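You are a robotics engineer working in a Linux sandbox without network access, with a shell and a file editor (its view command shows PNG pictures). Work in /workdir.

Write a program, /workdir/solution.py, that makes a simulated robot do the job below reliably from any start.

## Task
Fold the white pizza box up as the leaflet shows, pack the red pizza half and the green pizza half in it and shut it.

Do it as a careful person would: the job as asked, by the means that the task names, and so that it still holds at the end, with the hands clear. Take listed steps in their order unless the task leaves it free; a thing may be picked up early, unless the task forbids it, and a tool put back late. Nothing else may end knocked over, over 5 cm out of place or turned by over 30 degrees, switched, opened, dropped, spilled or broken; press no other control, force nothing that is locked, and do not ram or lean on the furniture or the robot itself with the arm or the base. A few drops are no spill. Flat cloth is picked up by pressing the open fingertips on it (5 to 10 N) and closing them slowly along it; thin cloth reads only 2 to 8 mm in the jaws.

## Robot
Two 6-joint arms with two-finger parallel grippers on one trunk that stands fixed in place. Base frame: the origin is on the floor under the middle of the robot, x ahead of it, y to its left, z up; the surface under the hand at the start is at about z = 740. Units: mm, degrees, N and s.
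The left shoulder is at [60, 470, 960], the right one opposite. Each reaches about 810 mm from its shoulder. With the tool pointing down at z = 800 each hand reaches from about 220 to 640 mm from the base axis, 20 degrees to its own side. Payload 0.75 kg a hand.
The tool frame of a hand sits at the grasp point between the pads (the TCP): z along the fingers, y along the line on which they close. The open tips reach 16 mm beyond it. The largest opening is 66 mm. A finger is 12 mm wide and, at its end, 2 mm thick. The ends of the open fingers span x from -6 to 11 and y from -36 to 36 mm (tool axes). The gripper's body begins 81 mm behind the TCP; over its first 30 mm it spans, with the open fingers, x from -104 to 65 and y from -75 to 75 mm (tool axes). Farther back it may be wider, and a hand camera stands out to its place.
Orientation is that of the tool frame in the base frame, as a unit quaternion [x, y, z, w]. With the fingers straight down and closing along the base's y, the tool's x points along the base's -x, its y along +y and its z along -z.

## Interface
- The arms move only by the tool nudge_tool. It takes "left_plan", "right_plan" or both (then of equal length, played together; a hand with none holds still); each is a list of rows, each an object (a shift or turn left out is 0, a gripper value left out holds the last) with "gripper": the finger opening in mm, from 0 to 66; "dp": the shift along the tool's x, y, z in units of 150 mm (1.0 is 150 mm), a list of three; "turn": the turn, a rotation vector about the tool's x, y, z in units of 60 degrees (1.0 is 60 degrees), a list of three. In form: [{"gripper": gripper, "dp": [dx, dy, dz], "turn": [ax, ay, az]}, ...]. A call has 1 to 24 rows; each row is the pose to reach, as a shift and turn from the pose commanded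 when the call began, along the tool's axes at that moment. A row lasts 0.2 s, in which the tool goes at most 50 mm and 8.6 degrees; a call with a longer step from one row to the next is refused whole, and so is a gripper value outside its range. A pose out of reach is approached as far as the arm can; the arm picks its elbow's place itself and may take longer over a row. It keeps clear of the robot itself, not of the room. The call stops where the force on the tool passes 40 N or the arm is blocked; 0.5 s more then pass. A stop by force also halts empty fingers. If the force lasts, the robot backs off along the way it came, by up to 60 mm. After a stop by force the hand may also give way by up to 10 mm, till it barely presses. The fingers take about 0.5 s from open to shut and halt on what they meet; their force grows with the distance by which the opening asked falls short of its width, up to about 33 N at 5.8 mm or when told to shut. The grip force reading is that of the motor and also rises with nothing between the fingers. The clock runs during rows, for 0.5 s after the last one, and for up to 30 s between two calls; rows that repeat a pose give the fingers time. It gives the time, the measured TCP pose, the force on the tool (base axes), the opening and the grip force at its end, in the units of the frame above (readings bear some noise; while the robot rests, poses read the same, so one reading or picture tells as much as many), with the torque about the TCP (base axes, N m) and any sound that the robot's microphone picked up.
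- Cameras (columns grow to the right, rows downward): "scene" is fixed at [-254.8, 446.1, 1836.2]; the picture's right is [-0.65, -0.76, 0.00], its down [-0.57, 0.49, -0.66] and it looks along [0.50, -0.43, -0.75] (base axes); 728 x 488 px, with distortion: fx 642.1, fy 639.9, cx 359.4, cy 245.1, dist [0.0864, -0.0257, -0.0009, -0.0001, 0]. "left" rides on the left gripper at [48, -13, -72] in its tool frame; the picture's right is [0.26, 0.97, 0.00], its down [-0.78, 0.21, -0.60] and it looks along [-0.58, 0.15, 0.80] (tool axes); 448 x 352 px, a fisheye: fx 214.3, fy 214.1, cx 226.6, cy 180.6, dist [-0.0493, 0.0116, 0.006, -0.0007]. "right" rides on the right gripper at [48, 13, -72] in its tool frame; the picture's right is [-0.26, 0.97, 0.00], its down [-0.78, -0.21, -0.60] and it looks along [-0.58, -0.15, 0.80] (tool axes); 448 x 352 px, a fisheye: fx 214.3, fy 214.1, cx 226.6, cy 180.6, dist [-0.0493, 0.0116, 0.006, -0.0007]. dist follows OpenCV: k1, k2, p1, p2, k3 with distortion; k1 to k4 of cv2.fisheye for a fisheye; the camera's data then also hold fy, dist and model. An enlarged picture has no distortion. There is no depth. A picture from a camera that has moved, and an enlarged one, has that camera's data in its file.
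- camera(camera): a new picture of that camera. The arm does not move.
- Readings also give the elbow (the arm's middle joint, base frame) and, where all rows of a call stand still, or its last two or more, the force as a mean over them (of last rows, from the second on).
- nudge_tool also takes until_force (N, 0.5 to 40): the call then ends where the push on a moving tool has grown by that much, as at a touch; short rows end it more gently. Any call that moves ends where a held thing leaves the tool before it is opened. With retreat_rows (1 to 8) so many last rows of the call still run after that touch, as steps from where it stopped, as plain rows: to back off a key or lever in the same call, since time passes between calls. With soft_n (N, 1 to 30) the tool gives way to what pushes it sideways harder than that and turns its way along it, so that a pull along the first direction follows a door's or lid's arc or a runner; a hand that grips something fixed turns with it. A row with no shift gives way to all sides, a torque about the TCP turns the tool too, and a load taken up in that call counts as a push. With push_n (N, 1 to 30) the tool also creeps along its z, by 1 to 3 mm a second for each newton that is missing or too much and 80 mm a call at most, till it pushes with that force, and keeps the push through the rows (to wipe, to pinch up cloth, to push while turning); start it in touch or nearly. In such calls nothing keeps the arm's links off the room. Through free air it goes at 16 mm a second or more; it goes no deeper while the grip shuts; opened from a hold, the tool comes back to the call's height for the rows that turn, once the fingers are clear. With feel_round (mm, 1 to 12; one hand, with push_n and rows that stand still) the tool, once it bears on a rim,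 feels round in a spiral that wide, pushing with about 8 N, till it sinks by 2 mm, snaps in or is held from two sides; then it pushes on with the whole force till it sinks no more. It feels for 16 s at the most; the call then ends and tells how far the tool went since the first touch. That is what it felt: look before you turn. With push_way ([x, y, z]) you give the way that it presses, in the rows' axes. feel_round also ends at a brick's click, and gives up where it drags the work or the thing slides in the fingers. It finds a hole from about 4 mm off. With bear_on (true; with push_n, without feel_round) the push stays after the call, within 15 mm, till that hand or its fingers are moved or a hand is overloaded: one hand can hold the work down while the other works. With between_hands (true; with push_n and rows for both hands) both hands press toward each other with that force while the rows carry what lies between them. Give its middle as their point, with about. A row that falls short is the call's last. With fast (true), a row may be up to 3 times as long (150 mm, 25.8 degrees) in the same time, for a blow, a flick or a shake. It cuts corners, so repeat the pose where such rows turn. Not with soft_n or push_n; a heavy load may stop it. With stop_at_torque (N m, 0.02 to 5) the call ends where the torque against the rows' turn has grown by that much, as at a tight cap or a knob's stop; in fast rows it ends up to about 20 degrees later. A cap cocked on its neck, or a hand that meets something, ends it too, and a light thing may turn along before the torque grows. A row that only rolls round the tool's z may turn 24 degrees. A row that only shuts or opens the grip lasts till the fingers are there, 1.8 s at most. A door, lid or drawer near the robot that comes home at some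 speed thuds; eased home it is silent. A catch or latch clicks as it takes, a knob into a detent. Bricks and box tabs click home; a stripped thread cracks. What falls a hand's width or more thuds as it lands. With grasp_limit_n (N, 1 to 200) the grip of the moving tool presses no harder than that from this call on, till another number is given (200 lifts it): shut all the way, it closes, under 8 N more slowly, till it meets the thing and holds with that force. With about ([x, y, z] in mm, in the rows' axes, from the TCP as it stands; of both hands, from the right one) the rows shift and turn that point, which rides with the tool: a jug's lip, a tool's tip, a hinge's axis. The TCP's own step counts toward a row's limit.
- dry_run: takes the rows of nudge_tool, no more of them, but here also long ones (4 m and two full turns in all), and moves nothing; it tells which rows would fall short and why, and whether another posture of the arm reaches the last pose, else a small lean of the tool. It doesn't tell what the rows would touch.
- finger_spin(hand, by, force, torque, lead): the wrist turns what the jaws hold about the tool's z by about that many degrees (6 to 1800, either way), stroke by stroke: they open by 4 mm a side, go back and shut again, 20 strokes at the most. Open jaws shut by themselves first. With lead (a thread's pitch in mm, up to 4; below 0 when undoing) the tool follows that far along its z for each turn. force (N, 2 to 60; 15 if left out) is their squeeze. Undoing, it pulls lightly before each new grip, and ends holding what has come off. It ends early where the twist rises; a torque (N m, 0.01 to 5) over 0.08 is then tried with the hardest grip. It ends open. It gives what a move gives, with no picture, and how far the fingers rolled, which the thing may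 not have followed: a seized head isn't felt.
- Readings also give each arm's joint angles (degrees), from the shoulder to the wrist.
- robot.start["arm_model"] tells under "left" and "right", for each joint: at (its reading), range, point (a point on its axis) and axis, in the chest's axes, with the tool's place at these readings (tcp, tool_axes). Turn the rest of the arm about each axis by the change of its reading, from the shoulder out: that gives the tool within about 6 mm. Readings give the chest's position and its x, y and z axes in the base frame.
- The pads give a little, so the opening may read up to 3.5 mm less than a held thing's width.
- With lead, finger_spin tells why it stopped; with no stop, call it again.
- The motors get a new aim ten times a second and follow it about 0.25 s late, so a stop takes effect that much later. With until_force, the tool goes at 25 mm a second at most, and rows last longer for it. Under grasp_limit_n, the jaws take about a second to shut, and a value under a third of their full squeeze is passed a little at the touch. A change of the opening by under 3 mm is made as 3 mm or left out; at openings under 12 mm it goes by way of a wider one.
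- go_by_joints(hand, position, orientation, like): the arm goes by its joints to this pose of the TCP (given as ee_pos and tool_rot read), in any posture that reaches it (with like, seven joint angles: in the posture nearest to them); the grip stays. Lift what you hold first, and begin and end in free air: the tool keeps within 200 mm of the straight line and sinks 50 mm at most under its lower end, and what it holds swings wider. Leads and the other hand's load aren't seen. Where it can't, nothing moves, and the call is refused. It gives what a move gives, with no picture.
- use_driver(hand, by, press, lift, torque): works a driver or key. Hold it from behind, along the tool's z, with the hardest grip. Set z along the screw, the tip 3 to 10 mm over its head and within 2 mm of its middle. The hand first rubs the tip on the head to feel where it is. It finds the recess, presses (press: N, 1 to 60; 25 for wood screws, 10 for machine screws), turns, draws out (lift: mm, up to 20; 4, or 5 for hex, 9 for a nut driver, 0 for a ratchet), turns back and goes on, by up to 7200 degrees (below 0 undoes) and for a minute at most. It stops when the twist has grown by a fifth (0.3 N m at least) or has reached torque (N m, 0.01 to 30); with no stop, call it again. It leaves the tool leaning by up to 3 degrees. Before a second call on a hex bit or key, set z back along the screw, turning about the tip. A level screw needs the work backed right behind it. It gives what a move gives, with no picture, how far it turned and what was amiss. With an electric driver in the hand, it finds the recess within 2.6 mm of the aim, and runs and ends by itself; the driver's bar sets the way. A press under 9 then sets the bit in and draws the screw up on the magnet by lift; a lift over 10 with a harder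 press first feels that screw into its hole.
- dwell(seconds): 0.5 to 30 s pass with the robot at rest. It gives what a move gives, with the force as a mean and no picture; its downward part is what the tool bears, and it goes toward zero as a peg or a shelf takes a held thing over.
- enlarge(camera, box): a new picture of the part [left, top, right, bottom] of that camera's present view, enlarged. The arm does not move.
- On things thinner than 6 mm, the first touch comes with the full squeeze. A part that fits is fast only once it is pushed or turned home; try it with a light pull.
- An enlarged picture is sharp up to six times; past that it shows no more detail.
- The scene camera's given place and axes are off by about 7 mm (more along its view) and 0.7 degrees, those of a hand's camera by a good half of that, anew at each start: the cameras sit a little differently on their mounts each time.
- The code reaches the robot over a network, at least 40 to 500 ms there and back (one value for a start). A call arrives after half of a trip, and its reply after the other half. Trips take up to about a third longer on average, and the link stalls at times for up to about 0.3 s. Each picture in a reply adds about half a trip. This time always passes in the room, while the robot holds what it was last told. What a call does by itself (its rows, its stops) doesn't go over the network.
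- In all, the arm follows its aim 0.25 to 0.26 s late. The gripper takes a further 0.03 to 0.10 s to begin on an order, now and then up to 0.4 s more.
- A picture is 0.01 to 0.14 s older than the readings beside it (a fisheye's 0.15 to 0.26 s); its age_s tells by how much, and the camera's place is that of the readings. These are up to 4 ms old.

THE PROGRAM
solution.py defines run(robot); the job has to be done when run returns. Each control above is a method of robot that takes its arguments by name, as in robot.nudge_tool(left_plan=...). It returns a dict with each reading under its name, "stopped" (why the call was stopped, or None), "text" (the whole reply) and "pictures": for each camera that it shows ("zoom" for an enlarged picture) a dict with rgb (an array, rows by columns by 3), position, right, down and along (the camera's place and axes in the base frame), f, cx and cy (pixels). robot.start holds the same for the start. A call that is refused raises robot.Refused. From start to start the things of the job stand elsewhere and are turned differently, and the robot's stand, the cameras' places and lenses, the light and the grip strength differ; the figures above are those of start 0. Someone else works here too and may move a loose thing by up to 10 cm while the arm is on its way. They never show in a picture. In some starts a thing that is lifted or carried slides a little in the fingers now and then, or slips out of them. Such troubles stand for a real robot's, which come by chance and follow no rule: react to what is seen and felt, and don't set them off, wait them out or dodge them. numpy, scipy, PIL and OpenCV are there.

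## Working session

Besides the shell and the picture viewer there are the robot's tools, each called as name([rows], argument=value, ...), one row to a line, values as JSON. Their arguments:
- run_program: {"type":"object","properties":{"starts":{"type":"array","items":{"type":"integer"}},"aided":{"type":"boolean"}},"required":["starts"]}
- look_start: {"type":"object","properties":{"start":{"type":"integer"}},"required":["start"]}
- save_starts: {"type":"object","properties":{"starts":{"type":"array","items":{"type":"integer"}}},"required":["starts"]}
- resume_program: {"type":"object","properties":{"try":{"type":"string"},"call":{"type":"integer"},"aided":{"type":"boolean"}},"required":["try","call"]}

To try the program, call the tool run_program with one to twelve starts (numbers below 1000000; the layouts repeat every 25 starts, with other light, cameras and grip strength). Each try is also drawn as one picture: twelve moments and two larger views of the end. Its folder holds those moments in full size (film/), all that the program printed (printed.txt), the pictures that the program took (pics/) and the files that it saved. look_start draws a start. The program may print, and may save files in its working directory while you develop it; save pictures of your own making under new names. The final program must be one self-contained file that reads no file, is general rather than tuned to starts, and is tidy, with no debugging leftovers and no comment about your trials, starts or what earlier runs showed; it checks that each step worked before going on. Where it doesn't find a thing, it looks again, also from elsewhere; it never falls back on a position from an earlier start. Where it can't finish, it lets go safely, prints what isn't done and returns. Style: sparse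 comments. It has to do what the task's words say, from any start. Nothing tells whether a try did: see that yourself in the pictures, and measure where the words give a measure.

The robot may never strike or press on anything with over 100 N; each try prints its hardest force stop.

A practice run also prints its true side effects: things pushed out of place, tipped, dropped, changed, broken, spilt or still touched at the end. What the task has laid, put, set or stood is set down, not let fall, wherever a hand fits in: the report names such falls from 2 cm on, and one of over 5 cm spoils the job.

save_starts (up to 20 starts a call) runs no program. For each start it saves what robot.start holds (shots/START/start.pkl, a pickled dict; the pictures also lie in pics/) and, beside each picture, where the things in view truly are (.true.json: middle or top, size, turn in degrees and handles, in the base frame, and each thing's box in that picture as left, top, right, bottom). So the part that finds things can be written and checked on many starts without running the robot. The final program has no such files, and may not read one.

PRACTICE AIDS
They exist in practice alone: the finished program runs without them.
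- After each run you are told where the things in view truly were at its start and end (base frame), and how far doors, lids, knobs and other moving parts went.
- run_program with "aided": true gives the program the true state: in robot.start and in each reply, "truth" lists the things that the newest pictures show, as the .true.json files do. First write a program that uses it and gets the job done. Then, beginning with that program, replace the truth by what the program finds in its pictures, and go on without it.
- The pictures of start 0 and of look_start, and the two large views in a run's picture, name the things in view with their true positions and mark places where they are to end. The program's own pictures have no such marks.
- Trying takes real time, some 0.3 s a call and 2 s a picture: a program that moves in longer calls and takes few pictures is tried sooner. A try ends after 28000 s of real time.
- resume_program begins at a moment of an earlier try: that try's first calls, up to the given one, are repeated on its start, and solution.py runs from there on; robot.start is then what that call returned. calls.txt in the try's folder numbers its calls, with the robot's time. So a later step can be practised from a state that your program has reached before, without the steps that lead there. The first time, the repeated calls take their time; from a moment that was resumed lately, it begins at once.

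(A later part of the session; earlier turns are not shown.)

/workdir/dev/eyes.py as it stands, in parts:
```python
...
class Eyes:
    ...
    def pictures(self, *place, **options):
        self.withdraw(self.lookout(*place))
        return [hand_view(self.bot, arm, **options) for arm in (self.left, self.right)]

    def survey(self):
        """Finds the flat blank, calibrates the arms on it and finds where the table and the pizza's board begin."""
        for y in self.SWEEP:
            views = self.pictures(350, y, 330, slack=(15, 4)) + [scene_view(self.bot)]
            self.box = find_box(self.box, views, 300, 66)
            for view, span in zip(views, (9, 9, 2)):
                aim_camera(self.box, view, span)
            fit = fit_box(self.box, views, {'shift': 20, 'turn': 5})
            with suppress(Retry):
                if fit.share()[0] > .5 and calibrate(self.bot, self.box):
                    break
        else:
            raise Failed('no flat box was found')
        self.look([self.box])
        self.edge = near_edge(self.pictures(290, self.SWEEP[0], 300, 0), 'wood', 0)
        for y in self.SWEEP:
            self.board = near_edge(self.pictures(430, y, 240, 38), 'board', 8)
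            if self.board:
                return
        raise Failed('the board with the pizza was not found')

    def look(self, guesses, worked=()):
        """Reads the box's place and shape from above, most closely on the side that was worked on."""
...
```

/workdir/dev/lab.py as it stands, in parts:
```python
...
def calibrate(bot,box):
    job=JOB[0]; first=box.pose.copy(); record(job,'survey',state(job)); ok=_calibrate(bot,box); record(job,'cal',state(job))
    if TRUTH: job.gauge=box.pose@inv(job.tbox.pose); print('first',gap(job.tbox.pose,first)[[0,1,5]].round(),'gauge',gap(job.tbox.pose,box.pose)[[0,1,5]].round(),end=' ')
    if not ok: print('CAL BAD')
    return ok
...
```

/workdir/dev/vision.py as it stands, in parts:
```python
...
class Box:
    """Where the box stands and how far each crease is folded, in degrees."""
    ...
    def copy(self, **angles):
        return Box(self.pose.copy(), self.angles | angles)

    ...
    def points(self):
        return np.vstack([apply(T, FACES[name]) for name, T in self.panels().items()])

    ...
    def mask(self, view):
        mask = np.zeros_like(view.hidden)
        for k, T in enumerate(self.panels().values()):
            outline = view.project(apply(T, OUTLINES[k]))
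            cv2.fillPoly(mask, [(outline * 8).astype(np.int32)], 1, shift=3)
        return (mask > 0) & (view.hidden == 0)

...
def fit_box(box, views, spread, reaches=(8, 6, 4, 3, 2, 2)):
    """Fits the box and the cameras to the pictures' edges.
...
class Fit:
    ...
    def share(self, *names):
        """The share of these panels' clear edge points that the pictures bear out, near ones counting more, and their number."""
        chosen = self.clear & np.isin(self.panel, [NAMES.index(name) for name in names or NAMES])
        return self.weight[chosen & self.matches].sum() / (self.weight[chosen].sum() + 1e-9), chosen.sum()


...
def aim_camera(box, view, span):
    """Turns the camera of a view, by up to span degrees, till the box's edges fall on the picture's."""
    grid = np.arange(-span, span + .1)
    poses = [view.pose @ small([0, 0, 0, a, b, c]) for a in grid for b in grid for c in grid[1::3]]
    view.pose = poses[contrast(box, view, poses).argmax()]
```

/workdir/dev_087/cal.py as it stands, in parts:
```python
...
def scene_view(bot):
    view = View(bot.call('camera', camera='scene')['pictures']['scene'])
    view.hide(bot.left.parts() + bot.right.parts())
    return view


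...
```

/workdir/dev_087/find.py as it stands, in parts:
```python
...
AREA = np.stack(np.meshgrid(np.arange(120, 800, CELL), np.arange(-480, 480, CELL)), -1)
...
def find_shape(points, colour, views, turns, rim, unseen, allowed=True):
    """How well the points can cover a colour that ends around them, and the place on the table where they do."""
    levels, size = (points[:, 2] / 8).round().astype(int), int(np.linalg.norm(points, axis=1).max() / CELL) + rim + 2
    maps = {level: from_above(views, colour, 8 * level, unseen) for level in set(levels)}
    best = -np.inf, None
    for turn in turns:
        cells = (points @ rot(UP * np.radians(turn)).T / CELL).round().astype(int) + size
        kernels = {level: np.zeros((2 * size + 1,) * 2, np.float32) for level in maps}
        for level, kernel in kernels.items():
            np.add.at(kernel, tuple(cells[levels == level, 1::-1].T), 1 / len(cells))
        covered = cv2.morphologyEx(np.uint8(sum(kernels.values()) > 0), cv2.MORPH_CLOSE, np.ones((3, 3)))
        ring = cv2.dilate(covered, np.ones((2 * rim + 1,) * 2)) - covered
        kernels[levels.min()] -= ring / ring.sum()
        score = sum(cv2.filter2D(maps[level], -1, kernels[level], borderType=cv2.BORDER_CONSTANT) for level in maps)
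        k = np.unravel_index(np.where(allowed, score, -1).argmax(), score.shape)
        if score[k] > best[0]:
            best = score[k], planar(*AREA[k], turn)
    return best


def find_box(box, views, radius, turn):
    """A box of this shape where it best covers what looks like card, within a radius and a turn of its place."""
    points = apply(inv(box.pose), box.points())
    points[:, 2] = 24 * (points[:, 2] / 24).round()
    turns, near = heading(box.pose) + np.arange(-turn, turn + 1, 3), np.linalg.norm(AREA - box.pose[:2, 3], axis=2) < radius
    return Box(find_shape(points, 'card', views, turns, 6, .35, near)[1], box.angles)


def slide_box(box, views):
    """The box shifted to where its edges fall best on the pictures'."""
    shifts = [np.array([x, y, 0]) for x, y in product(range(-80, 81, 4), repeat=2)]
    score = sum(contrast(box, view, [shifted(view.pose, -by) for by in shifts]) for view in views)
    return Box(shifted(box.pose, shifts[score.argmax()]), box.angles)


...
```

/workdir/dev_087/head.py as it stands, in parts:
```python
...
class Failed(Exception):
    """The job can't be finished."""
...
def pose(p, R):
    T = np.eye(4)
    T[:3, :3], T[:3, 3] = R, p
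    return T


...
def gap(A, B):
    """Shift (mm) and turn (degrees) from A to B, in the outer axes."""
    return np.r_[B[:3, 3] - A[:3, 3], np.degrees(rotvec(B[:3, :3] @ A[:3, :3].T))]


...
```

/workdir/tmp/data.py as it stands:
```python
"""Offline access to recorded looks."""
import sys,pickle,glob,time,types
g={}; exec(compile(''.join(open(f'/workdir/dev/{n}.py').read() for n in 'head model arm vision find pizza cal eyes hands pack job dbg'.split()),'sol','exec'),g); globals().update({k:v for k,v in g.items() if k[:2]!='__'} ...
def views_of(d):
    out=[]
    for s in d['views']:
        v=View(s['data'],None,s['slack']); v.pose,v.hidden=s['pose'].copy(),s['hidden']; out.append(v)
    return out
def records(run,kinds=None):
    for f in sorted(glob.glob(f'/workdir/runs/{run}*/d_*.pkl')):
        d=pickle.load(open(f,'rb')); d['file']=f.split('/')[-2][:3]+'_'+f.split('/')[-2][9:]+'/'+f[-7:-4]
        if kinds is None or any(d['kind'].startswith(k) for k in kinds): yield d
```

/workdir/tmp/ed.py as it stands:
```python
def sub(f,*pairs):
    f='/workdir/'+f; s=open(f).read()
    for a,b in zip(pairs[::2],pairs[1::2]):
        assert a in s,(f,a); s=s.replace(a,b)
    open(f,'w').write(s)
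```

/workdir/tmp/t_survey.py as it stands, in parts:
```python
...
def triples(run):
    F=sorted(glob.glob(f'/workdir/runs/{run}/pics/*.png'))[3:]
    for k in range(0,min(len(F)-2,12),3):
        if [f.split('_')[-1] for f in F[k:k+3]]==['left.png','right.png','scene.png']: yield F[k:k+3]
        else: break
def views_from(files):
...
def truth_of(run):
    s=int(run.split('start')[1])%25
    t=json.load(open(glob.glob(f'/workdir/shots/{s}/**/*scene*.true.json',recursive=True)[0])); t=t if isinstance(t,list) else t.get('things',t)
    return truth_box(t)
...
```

```bash
cd /workdir && cat > tmp/t_cast.py <<'E'
import sys; sys.path.insert(0,'/workdir/tmp')
from data import *
import os
np.set_printoptions(precision=2)
for run in sorted(os.listdir('/workdir/runs')):
    if run[:3] not in('093','084','081'): continue
    out={'left':[],'right':[]}
    for d in records(run,('cal','place','side','back','wing','front')):
        if not d['truth']: continue
        box=Box(*d['after']['box'])
        for s,v in list(zip(d['views'],views_of(d)))[-2:]:
            m=box.mask(v)
            if m.sum()>500: c=np.median(v.rgb[m],0); out[s['hand']].append([c[2]/c[0],c[0]/c[1],c[1]/100])
    if out['left']: print(run,*[f'{np.array(o[0])} {np.median(o,0)} +-{np.std(o,0)}' for o in out.values()])
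E
OMP_NUM_THREADS=1 python3 tmp/t_cast.py
```

```text
081_start314 [0.92 1.03 1.82] [0.91 1.03 1.76] +-[0.01 0.   0.15] [0.88 1.04 1.93] [0.87 1.04 1.92] +-[0.  0.  0.1]
081_start315 [0.9  1.05 1.19] [0.91 1.05 1.34] +-[0.01 0.01 0.2 ] [0.9  1.06 1.58] [0.91 1.06 1.69] +-[0.   0.   0.12]
081_start316 [0.97 1.01 1.47] [0.96 1.01 1.57] +-[0.02 0.01 0.22] [1.04 0.97 1.89] [1.04 0.98 2.  ] +-[0.   0.   0.08]
081_start318 [0.85 1.08 1.95] [0.85 1.08 1.76] +-[0.  0.  0.1] [0.86 1.07 1.9 ] [0.88 1.06 1.73] +-[0.01 0.   0.1 ]
081_start320 [0.85 1.04 2.07] [0.86 1.03 2.18] +-[0.01 0.01 0.37] [0.79 1.1  2.02] [0.8  1.09 2.02] +-[0.01 0.01 0.24]
081_start321 [0.98 1.   2.09] [0.98 1.   2.02] +-[0.04 0.02 0.25] [0.95 1.02 1.95] [0.95 1.02 1.9 ] +-[0.03 0.01 0.23]
084_start405 [0.84 1.08 1.34] [0.84 1.08 1.34] +-[0.01 0.01 0.09] [0.82 1.09 1.52] [0.82 1.08 1.53] +-[0.   0.   0.07]
084_start409 [0.91 1.04 1.53] [0.91 1.03 1.56] +-[0.   0.   0.11] [0.89 1.05 1.74] [0.89 1.05 1.71] +-[0.   0.   0.08]
084_start410 [0.93 1.01 1.92] [0.93 1.01 1.77] +-[0.  0.  0.1] [0.95 1.02 1.9 ] [0.94 1.03 1.88] +-[0.  0.  0.1]
084_start411 [0.92 1.04 1.67] [0.93 1.04 1.57] +-[0.  0.  0.1] [0.89 1.07 1.64] [0.89 1.07 1.65] +-[0.   0.   0.11]
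084_start415 [0.87 1.08 2.08] [0.86 1.08 1.89] +-[0.01 0.01 0.25] [0.89 1.06 1.84] [0.89 1.06 1.8 ] +-[0.   0.   0.09]
084_start416 [0.77 1.12 1.35] [0.78 1.11 1.52] +-[0.01 0.01 0.19] [0.85 1.06 1.78] [0.85 1.06 1.62] +-[0.01 0.01 0.15]
084_start417 [0.88 1.04 1.67] [0.89 1.04 1.58] +-[0.01 0.01 0.2 ] [0.9  1.03 1.49] [0.9  1.02 1.4 ] +-[0.02 0.01 0.08]
084_start422 [0.9  1.06 1.76] [0.91 1.06 1.96] +-[0.01 0.01 0.26] [0.92 1.05 1.89] [0.93 1.04 2.11] +-[0.01 0.01 0.17]
084_start424 [0.87 1.05 1.68] [0.89 1.04 1.68] +-[0.01 0.   0.18] [0.93 1.   1.63] [0.94 1.   1.62] +-[0.01 0.   0.12]
093_start600 [0.9  1.04 1.62] [0.9  1.03 1.67] +-[0.   0.   0.13] [0.84 1.09 1.99] [0.84 1.09 2.02] +-[0.  0.  0.1]
093_start603 [0.89 1.05 1.49] [0.89 1.05 1.38] +-[0.   0.   0.11] [0.88 1.06 1.56] [0.88 1.06 1.57] +-[0.   0.   0.07]
093_start614 [0.83 1.04 1.49] [0.83 1.04 1.48] +-[0.01 0.01 0.11] [0.8  1.09 1.52] [0.79 1.09 1.5 ] +-[0.01 0.   0.08]
093_start618 [0.92 1.04 1.6 ] [0.91 1.03 1.6 ] +-[0.01 0.   0.12] [0.92 1.05 1.77] [0.93 1.04 1.91] +-[0.   0.   0.09]
093_start620 [0.88 1.04 1.64] [0.88 1.04 1.69] +-[0.01 0.01 0.19] [0.93 1.01 1.36] [0.94 1.01 1.39] +-[0.   0.   0.06]
093_start621 [0.92 1.05 1.67] [0.92 1.05 1.63] +-[0.   0.   0.12] [0.88 1.04 1.9 ] [0.88 1.04 1.86] +-[0.   0.   0.12]
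093_start623 [0.78 1.1  1.66] [0.77 1.1  1.7 ] +-[0.01 0.   0.11] [0.94 1.03 1.77] [0.94 1.03 1.75] +-[0.   0.   0.09]
```

```bash
cd /workdir && cp -r dev dev_093 && python3 - <<'E'
import sys; sys.path.insert(0,'tmp')
from ed import sub
sub('dev/find.py',"borderType=cv2.BORDER_CONSTANT","borderType=cv2.BORDER_REPLICATE",
'''def slide_box(box, views):''','''def find_blank(views):
    """The flat blank in pictures from uncalibrated cameras, or None. Other things are as pale, so several patches are tried."""
    flat, untried = Box(np.eye(4)).points() * [1, 1, 0], True
    for _ in range(6):
        box = Box(find_shape(flat, 'card', views, range(-66, 67, 3), 6, .35, untried)[1])
        untried &= np.linalg.norm(AREA - box.pose[:2, 3], axis=2) > 70
        turned = [copy(view) for view in views]
        for view in turned:
            aim_camera(box, view, round(2.3 * view.slack[1]))
        if fit_box(box, turned, {'shift': 20, 'turn': 5}).share()[0] > .5:
            return box
    return None


def slide_box(box, views):''')
sub('dev/eyes.py','''            views = self.pictures(350, y, 330, slack=(15, 4)) + [scene_view(self.bot)]
            self.box = find_box(self.box, views, 300, 66)
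            for view, span in zip(views, (9, 9, 2)):
                aim_camera(self.box, view, span)
            fit = fit_box(self.box, views, {'shift': 20, 'turn': 5})
            with suppress(Retry):
                if fit.share()[0] > .5 and calibrate(self.bot, self.box):
                    break
        else:
            raise Failed('no flat box was found')
        self.look([self.box])
''','''            blank = find_blank(self.pictures(350, y, 330, slack=(15, 4)) + [scene_view(self.bot)])
            with suppress(Retry):
                if blank and calibrate(self.bot, blank):
                    break
        else:
            raise Failed('no flat box was found')
        self.look([blank])
''')
E
cat > tmp/t_blank.py <<'E'
import sys; sys.path.insert(0,'/workdir/tmp')
from t_survey import *
import data
S=[]; _f=data.g['fit_box']
def fb(*a):
    f=_f(*a); S.append(round(f.share()[0],2)); return f
data.g['fit_box']=fb
seen=set(); part=int(sys.argv[1]); gain=np.array(eval(sys.argv[2])) if len(sys.argv)>2 else None
import t_survey
if gain is not None:
    _p=t_survey.pic
    def pic(f):
        d=_p(f); d['rgb']=np.clip(d['rgb']*gain,0,255).astype(np.uint8); return d
    t_survey.pic=pic
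for run in sorted(os.listdir('/workdir/runs'))[::-1]:
    if 'start' not in run or int(run[:3])<66: continue
    s=int(run.split('start')[1])
    if s in seen or s%2!=part: continue
    for T in triples(run):
        seen.add(s); S.clear(); t0=time.time(); b=find_blank(views_from(T)); t=truth_of(run)
        e=gap(t.pose,b.pose)[[0,1,5]] if b else None
        if len(S)>1 or S[0]<.85 or abs(e).max()>40: print(f'\n{s}',*S,e,'%.0fs'%(time.time()-t0),end=' ')
        else: print('.',end='')
print()
E
(OMP_NUM_THREADS=1 python3 tmp/t_blank.py 0 > tmp/o0.txt 2>&1 &  OMP_NUM_THREADS=1 python3 tmp/t_blank.py 1 > tmp/o1.txt 2>&1; wait); cat tmp/o0.txt tmp/o1.txt; for G in "(.94,1,1.06)" "(1.05,1,.94)"; do echo $G; (OMP_NUM_THREADS=1 python3 tmp/t_blank.py 0 $G > tmp/o0.txt 2>&1 &  OMP_NUM_THREADS=1 python3 tmp/t_blank.py 1 $G > tmp/o1.txt 2>&1; wait); cat tmp/o0.txt tmp/o1.txt; done
```

```text
......................
....
619 0.27 0.96 [2.9 4.5 0.6] 1s ...............
(.94,1,1.06)
......................
....
619 0.28 0.96 [5.5 5.  1.1] 1s ...............
(1.05,1,.94)
......................
....
619 0.29 0.96 [2.8 4.4 0.6] 1s ...............
```

```bash
cd /workdir && cat dev/head.py dev/hands.py
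```

```text
"""Folds the pizza box as its leaflet shows, packs both pizza halves in it and shuts it."""
import re
from collections import Counter
from contextlib import suppress
from copy import copy
from functools import partial
from itertools import product

import cv2
import numpy as np
from scipy.ndimage import map_coordinates
from scipy.optimize import least_squares
from scipy.spatial.transform import Rotation

HANDS = ('left', 'right')
TABLE = 740.0
UP = np.array([0.0, 0.0, 1.0])


class Retry(Exception):
    """A step has to be broken off and begun anew after another look."""


class Moved(Retry):
    """The work is no longer where it was seen."""


class Failed(Exception):
    """The job can't be finished."""


# ---------------------------------------------------------------- geometry
def unit(v):
    v = np.asarray(v, float)
    return v / np.linalg.norm(v, axis=-1, keepdims=True)


def rot(v):
    angle = np.sqrt(v[0] ** 2 + v[1] ** 2 + v[2] ** 2)
    if angle < 1e-12:
        return np.eye(3)
    x, y, z = v[0] / angle, v[1] / angle, v[2] / angle
    K = np.array([[0, -z, y], [z, 0, -x], [-y, x, 0]])
    return np.eye(3) + np.sin(angle) * K + (1 - np.cos(angle)) * K @ K


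def rotvec(R):
    return Rotation.from_matrix(R).as_rotvec()


def pose(p, R):
    T = np.eye(4)
    T[:3, :3], T[:3, 3] = R, p
    return T


def inv(T):
    return pose(-T[:3, :3].T @ T[:3, 3], T[:3, :3].T)


def apply(T, points):
    return np.asarray(points, float) @ T[:3, :3].T + T[:3, 3]


def small(x):
    """The pose of a shift in mm and a rotation vector in degrees."""
    return pose(x[:3], rot(np.radians(x[3:6])))


def gap(A, B):
    """Shift (mm) and turn (degrees) from A to B, in the outer axes."""
    return np.r_[B[:3, 3] - A[:3, 3], np.degrees(rotvec(B[:3, :3] @ A[:3, :3].T))]


def shifted(T, by):
    return pose(T[:3, 3] + by, T[:3, :3])


def blend(A, B, t):
    return pose(A[:3, 3] + (B[:3, 3] - A[:3, 3]) * t, A[:3, :3] @ rot(rotvec(A[:3, :3].T @ B[:3, :3]) * t))


def planar(x, y, yaw):
    return pose([x, y, TABLE], rot(UP * np.radians(yaw)))


def heading(T):
    return np.degrees(np.arctan2(T[1, 0], T[0, 0]))


def frame(z, y):
    z = unit(z)
    y = unit(np.asarray(y, float) - z * np.dot(y, z))
    return np.column_stack([np.cross(y, z), y, z])


def sind(a):
    return np.sin(np.radians(a))


def cosd(a):
    return np.cos(np.radians(a))




# ---------------------------------------------------------------- handling card
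STAND = np.array([(182, y, 835) for y in range(-400, 401, 10)])     # the front edge of the robot's stand


def clearance(arm, T, points):
    """How near the hand's body comes to any of the points."""
    local = apply(inv(T), points)
    return min(np.linalg.norm(np.maximum(0, np.maximum(part.min(0) - local, local - part.max(0))), axis=1).min()
               for part in hand_parts(0, arm.side)[2:])


def facing(box, lean, x):
    """Tool axes with the fingers leaning by these angles toward the box's X and Y, and the tool's x along about x."""
    z = unit([np.tan(np.radians(lean[0])), np.tan(np.radians(lean[1])), -1])
    return box.pose[:3, :3] @ frame(z, np.cross(z, [*x, 0]))


def tip_at(point, R, finger=0.0):
    """The tool's pose with the lowest corner of the shut tips, or of one finger's inner face, at a point."""
    corners = block((-1.4, 8.2), [finger] if finger else (-2, 2), [16.5]) @ R.T
    weights = np.exp(-corners[:, 2] * 2)
    low = weights @ corners / weights.sum()
    return pose(point - [low[0], low[1], corners[:, 2].min()], R)


class Crease:
    """A place on a crease: where its panel's outer face lies at each angle."""

    def __init__(self, box, name, along=0.0):
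        parent, (x, y), (u, v), _ = PANELS[name]
        T, self.name = box.panels()[parent], name
        self.origin = apply(T, [x if u else along, y if v else along, 0])
        self.flat, self.inside = T[:3, :3] @ [u, v, 0], T[:3, 2]

    def out(self, angle):
        return cosd(angle) * self.flat + sind(angle) * self.inside

    def at(self, angle, radius, off=0.0):
        return self.origin + radius * self.out(angle) - (CARD / 2 + off) * self.out(angle + 90)

    def outer(self, R, width):
        """Where along the tool's y the finger is that stands farther out on the flat panel."""
        return np.sign(R[:, 1] @ self.flat) * width / 2


class Hands(Eyes):
    """The ways in which the two hands work on card."""

    holder = None

    def pin(self, worker, start, width, spot, lean, force=20.0, height=CARD):
        """Pins the box down with one hand's shut fingertips and brings the other hand to its start."""
        holder = self.bot.other(worker)
        T = tip_at(self.at(*spot, height), facing(self.box, lean, (0, -holder.side)))
        self.hover({holder: T, worker: start}, {holder: 0, worker: width})
        self.confirm(holder, worker)
        self.bot.reach({holder: shifted(T, 10 * UP)})
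        self.holder = holder, T, force
        self.bot.move({holder: [T, (T, -force * UP)]}, step=5)
        self.bot.reach({worker: start}, rest=1)
        self.confirm(worker)

    def release(self):
        arm, self.holder = self.holder[0], None
        worker = self.bot.other(arm)
        self.bot.move({arm: [arm.goal, shifted(arm.goal, 12 * UP)], worker: worker.goal}, step=8)

    def work(self, arm, path, **options):
        """A move of one hand while the other pins the box and takes up half of the push."""
        path = [p if isinstance(p, tuple) else (p, np.zeros(3)) for p in path]
        holder, T, force = self.holder
        self.bot.move({arm: path, holder: [(T, -.5 * push * [1, 1, 0] - force * UP) for _, push in path]}, **options)

    def scoop(self, arm, crease, length, R, upto=31):
        """Lifts a flat panel's edge by friction till its crease keeps a bend, or breaks the step off."""
        # The hand is twisted a little, so that the fingertip's lowest corner meets the edge first.
        way = np.sign(np.cross(UP, R[:, 2]) @ crease.flat) * UP
        if not any(self.lift_edge(arm, crease, length, rot(way * np.radians(twist)) @ R, upto) for twist in (3, 6, 1)):
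            raise Retry('the edge did not come up')

    def lift_edge(self, arm, crease, length, R, upto, push=16.0):
        out, finger, edge = crease.flat, crease.outer(R, arm.width), crease.at(0, length)

        def beside(x, z):
            return tip_at(edge + x * out + z * UP, R, finger)

        def where():
            return (apply(arm.true, TIP + [0, finger, 0]) - edge) @ np.c_[out, UP]

        self.bot.reach({arm: beside(4, 12)}, within=2)
        self.work(arm, [beside(4, 0), (beside(4, 0), -7 * UP), (beside(-2, 0), -7 * out - 9 * UP)]
                  + [(beside(-1, 0), -push * out - down * UP) for down in (9, 8, 7, 6, 5, 4)], step=5)
        before, risen = np.minimum(where(), (0, 1.5)), 0
        path = [(beside(-1, 0), -push * out - down * UP) for down in (3, 2, 1)]
        for angle in range(4, 65, 4):
            path.append((beside(length * (cosd(angle) - 1) - 1, length * sind(angle)), -push * out + 2 * UP))
            if angle < 24 or angle % 8:
                continue
            self.work(arm, path, step=2)
            path, (x, z) = [], where()
            if before[0] - x - length + np.sqrt(max(length ** 2 - z ** 2, 0)) > 7:
                break
            risen = np.degrees(np.arcsin(min(1, (z - before[1]) / length)))
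            if risen > upto:
                break
        self.work(arm, [beside(0, z), beside(10, z)])
        return risen > upto - 7

    def turn_up(self, arm, crease, length, R, start, upto, width):
        """Gets behind a panel's raised edge, turns it over its crease and holds it there till the fold has set."""
        out = crease.flat

        def behind(angle, opening):
            depth = np.interp(angle, (35, 65), (min(10, length * sind(start)), 10))
            point = crease.at(angle, length) - depth * crease.out(max(angle, 80))
            push = 4 * crease.out(angle + 90) - max(0, 16 - angle / 4.5) * crease.out(angle)
            return tip_at(point, R, crease.outer(R, opening)), push

        outside, touch = (tip_at(crease.at(0, r), R, crease.outer(R, 66)) for r in (length + 5, length * cosd(start)))
        self.bot.reach({arm: shifted(outside, 8 * UP)}, within=2)
        if start < 45:
            self.work(arm, [outside, (outside, -5 * UP), (touch, -8 * out - 5 * UP), (touch, -14 * out - 3 * UP)], step=5)
        self.work(arm, [behind(a, 66) for a in np.linspace(min(start + 5, 60), 70, 9)], step=4)
        # The opening narrows about the standing tool, so that the working finger never backs off.
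        self.work(arm, [(arm.goal, arm.push)], grip={arm: width}, rest=2)
        reached = np.degrees(np.arctan2(length * sind(70) - 10, length * cosd(70) - 33 + width / 2))
        extra = np.zeros(3)
        for leg in np.split(np.linspace(reached + 8, upto, 9), 3):
            extra += np.clip(.5 * gap(arm.true, arm.goal)[:3] @ out, -2, 3) * out
            self.work(arm, [(T, push + extra) for T, push in (behind(a, width) for a in leg)], step=6)
        T, push = arm.goal, arm.push
        for extra in range(2, 21, 2):
            if gap(arm.true, T)[:3] @ crease.out(upto + 90) < 1 or arm.force[2] > 26:
                break
            self.work(arm, [(T, push + extra * crease.out(upto + 90))], rest=6)
        self.bot.call('dwell', seconds=5)
        away = shifted(T, (upto < 120) * 25 * out)
        self.work(arm, [away, shifted(away, 10 * UP), shifted(away, 50 * UP)])

    def fold_panel(self, arm, name, along, length, R, upto, width, spot, lean, force):
        """Folds a panel up off the table while the other hand pins its neighbour at a spot."""
        crease, start = Crease(self.box, name, along), self.box.angles[name]
        self.pin(arm, tip_at(crease.at(0, length + 5) + 15 * UP, R, crease.outer(R, 66)), 66, spot, lean, force)
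        if start < 10:
            self.scoop(arm, crease, length, R)
            start = 14
        self.turn_up(arm, Crease(self.box, name, along + 10 * arm.side * (name != 'flap')), length, R, start, upto, width)

    def drag(self, target):
        """Drags the flat blank by the friction of both hands' fingertips."""
        paths = {}
        for arm, y in ((self.left, 90), (self.right, -190)):
            nearest = min(apply(T, [0, y, 0])[0] for T in (self.box.pose, target))
            spot = np.clip(305 - nearest, 0, 60), y, CARD
            points = [apply(blend(self.box.pose, target, t), spot) for t in np.linspace(0, 1, 5)]
            for lean in (20, 12, 4, 30):
                poses = [tip_at(point, tilted((5, -lean * arm.side), (arm.side, 0, 0))) for point in points]
                if arm.follows(poses, 22):
                    break
            push = 4 * unit(points[-1] - points[0]) - 10 * UP
            paths[arm] = [poses[0], (poses[0], -10 * UP)] + [(T, push) for T in poses]
        self.hover({arm: path[0] for arm, path in paths.items()}, dict.fromkeys(paths, 0))
        self.confirm(self.left, self.right)
        self.bot.reach({arm: shifted(path[0], 10 * UP) for arm, path in paths.items()})
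        self.bot.move(paths, step=8, rest=1)
        for _ in range(3):
            lags = {arm: (apply(arm.goal, TIP) - arm.tip) * [1, 1, 0] for arm in paths}
            if max(map(np.linalg.norm, lags.values())) < 2:
                break
            self.bot.move({arm: (arm.goal, arm.push + np.clip(.6 * lag, -3, 3)) for arm, lag in lags.items()}, rest=1)
        self.bot.move({arm: [(arm.goal, -10 * UP), arm.goal, shifted(arm.goal, 15 * UP)] for arm in paths}, step=8)

    def holds(self):
        """Hands and their poses for taking the box by a standing wall, the best first."""
        if self.locked:
            yield self.left, tool_at(self.at(0, 65.5, 22), facing(self.box, (5, -2), (-1, 0)))
        for lean, (name, sign), arm in product((15, 0, 30, 42), (('sideL', 1), ('sideR', -1)), (self.left, self.right)):
            angle = self.box.angles[name]
            if angle > 60:
                R = facing(self.box, (sign * (angle - 90), -arm.side * lean), (0, arm.side))
                yield arm, tool_at(Crease(self.box, name).at(angle, 28, -1.5), R)

    def carry(self, target):
        """Takes the box by a standing wall and slides it to a new place, or half the way there."""
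        obstacles = np.vstack([self.box.points(), STAND])
        for share, (arm, T) in product((1, .5), self.holds()):
            end = blend(self.box.pose, target, share) @ inv(self.box.pose) @ T
            if clearance(arm, T, obstacles) > 8 and arm.follows([shifted(T, 45 * UP), T, end]):
                break
        else:
            raise Failed('the box is out of reach')
        self.hover({arm: T}, {arm: 30})
        self.bot.reach({arm: shifted(T, 45 * UP)}, rest=1)
        self.confirm(arm)
        self.bot.reach({arm: T})
        self.bot.move({arm: T}, {arm: 0}, rest=4)
        try:
            self.bot.reach({arm: end}, step=10)
        finally:
            self.bot.move({arm: arm.goal}, {arm: 30}, rest=3)
```

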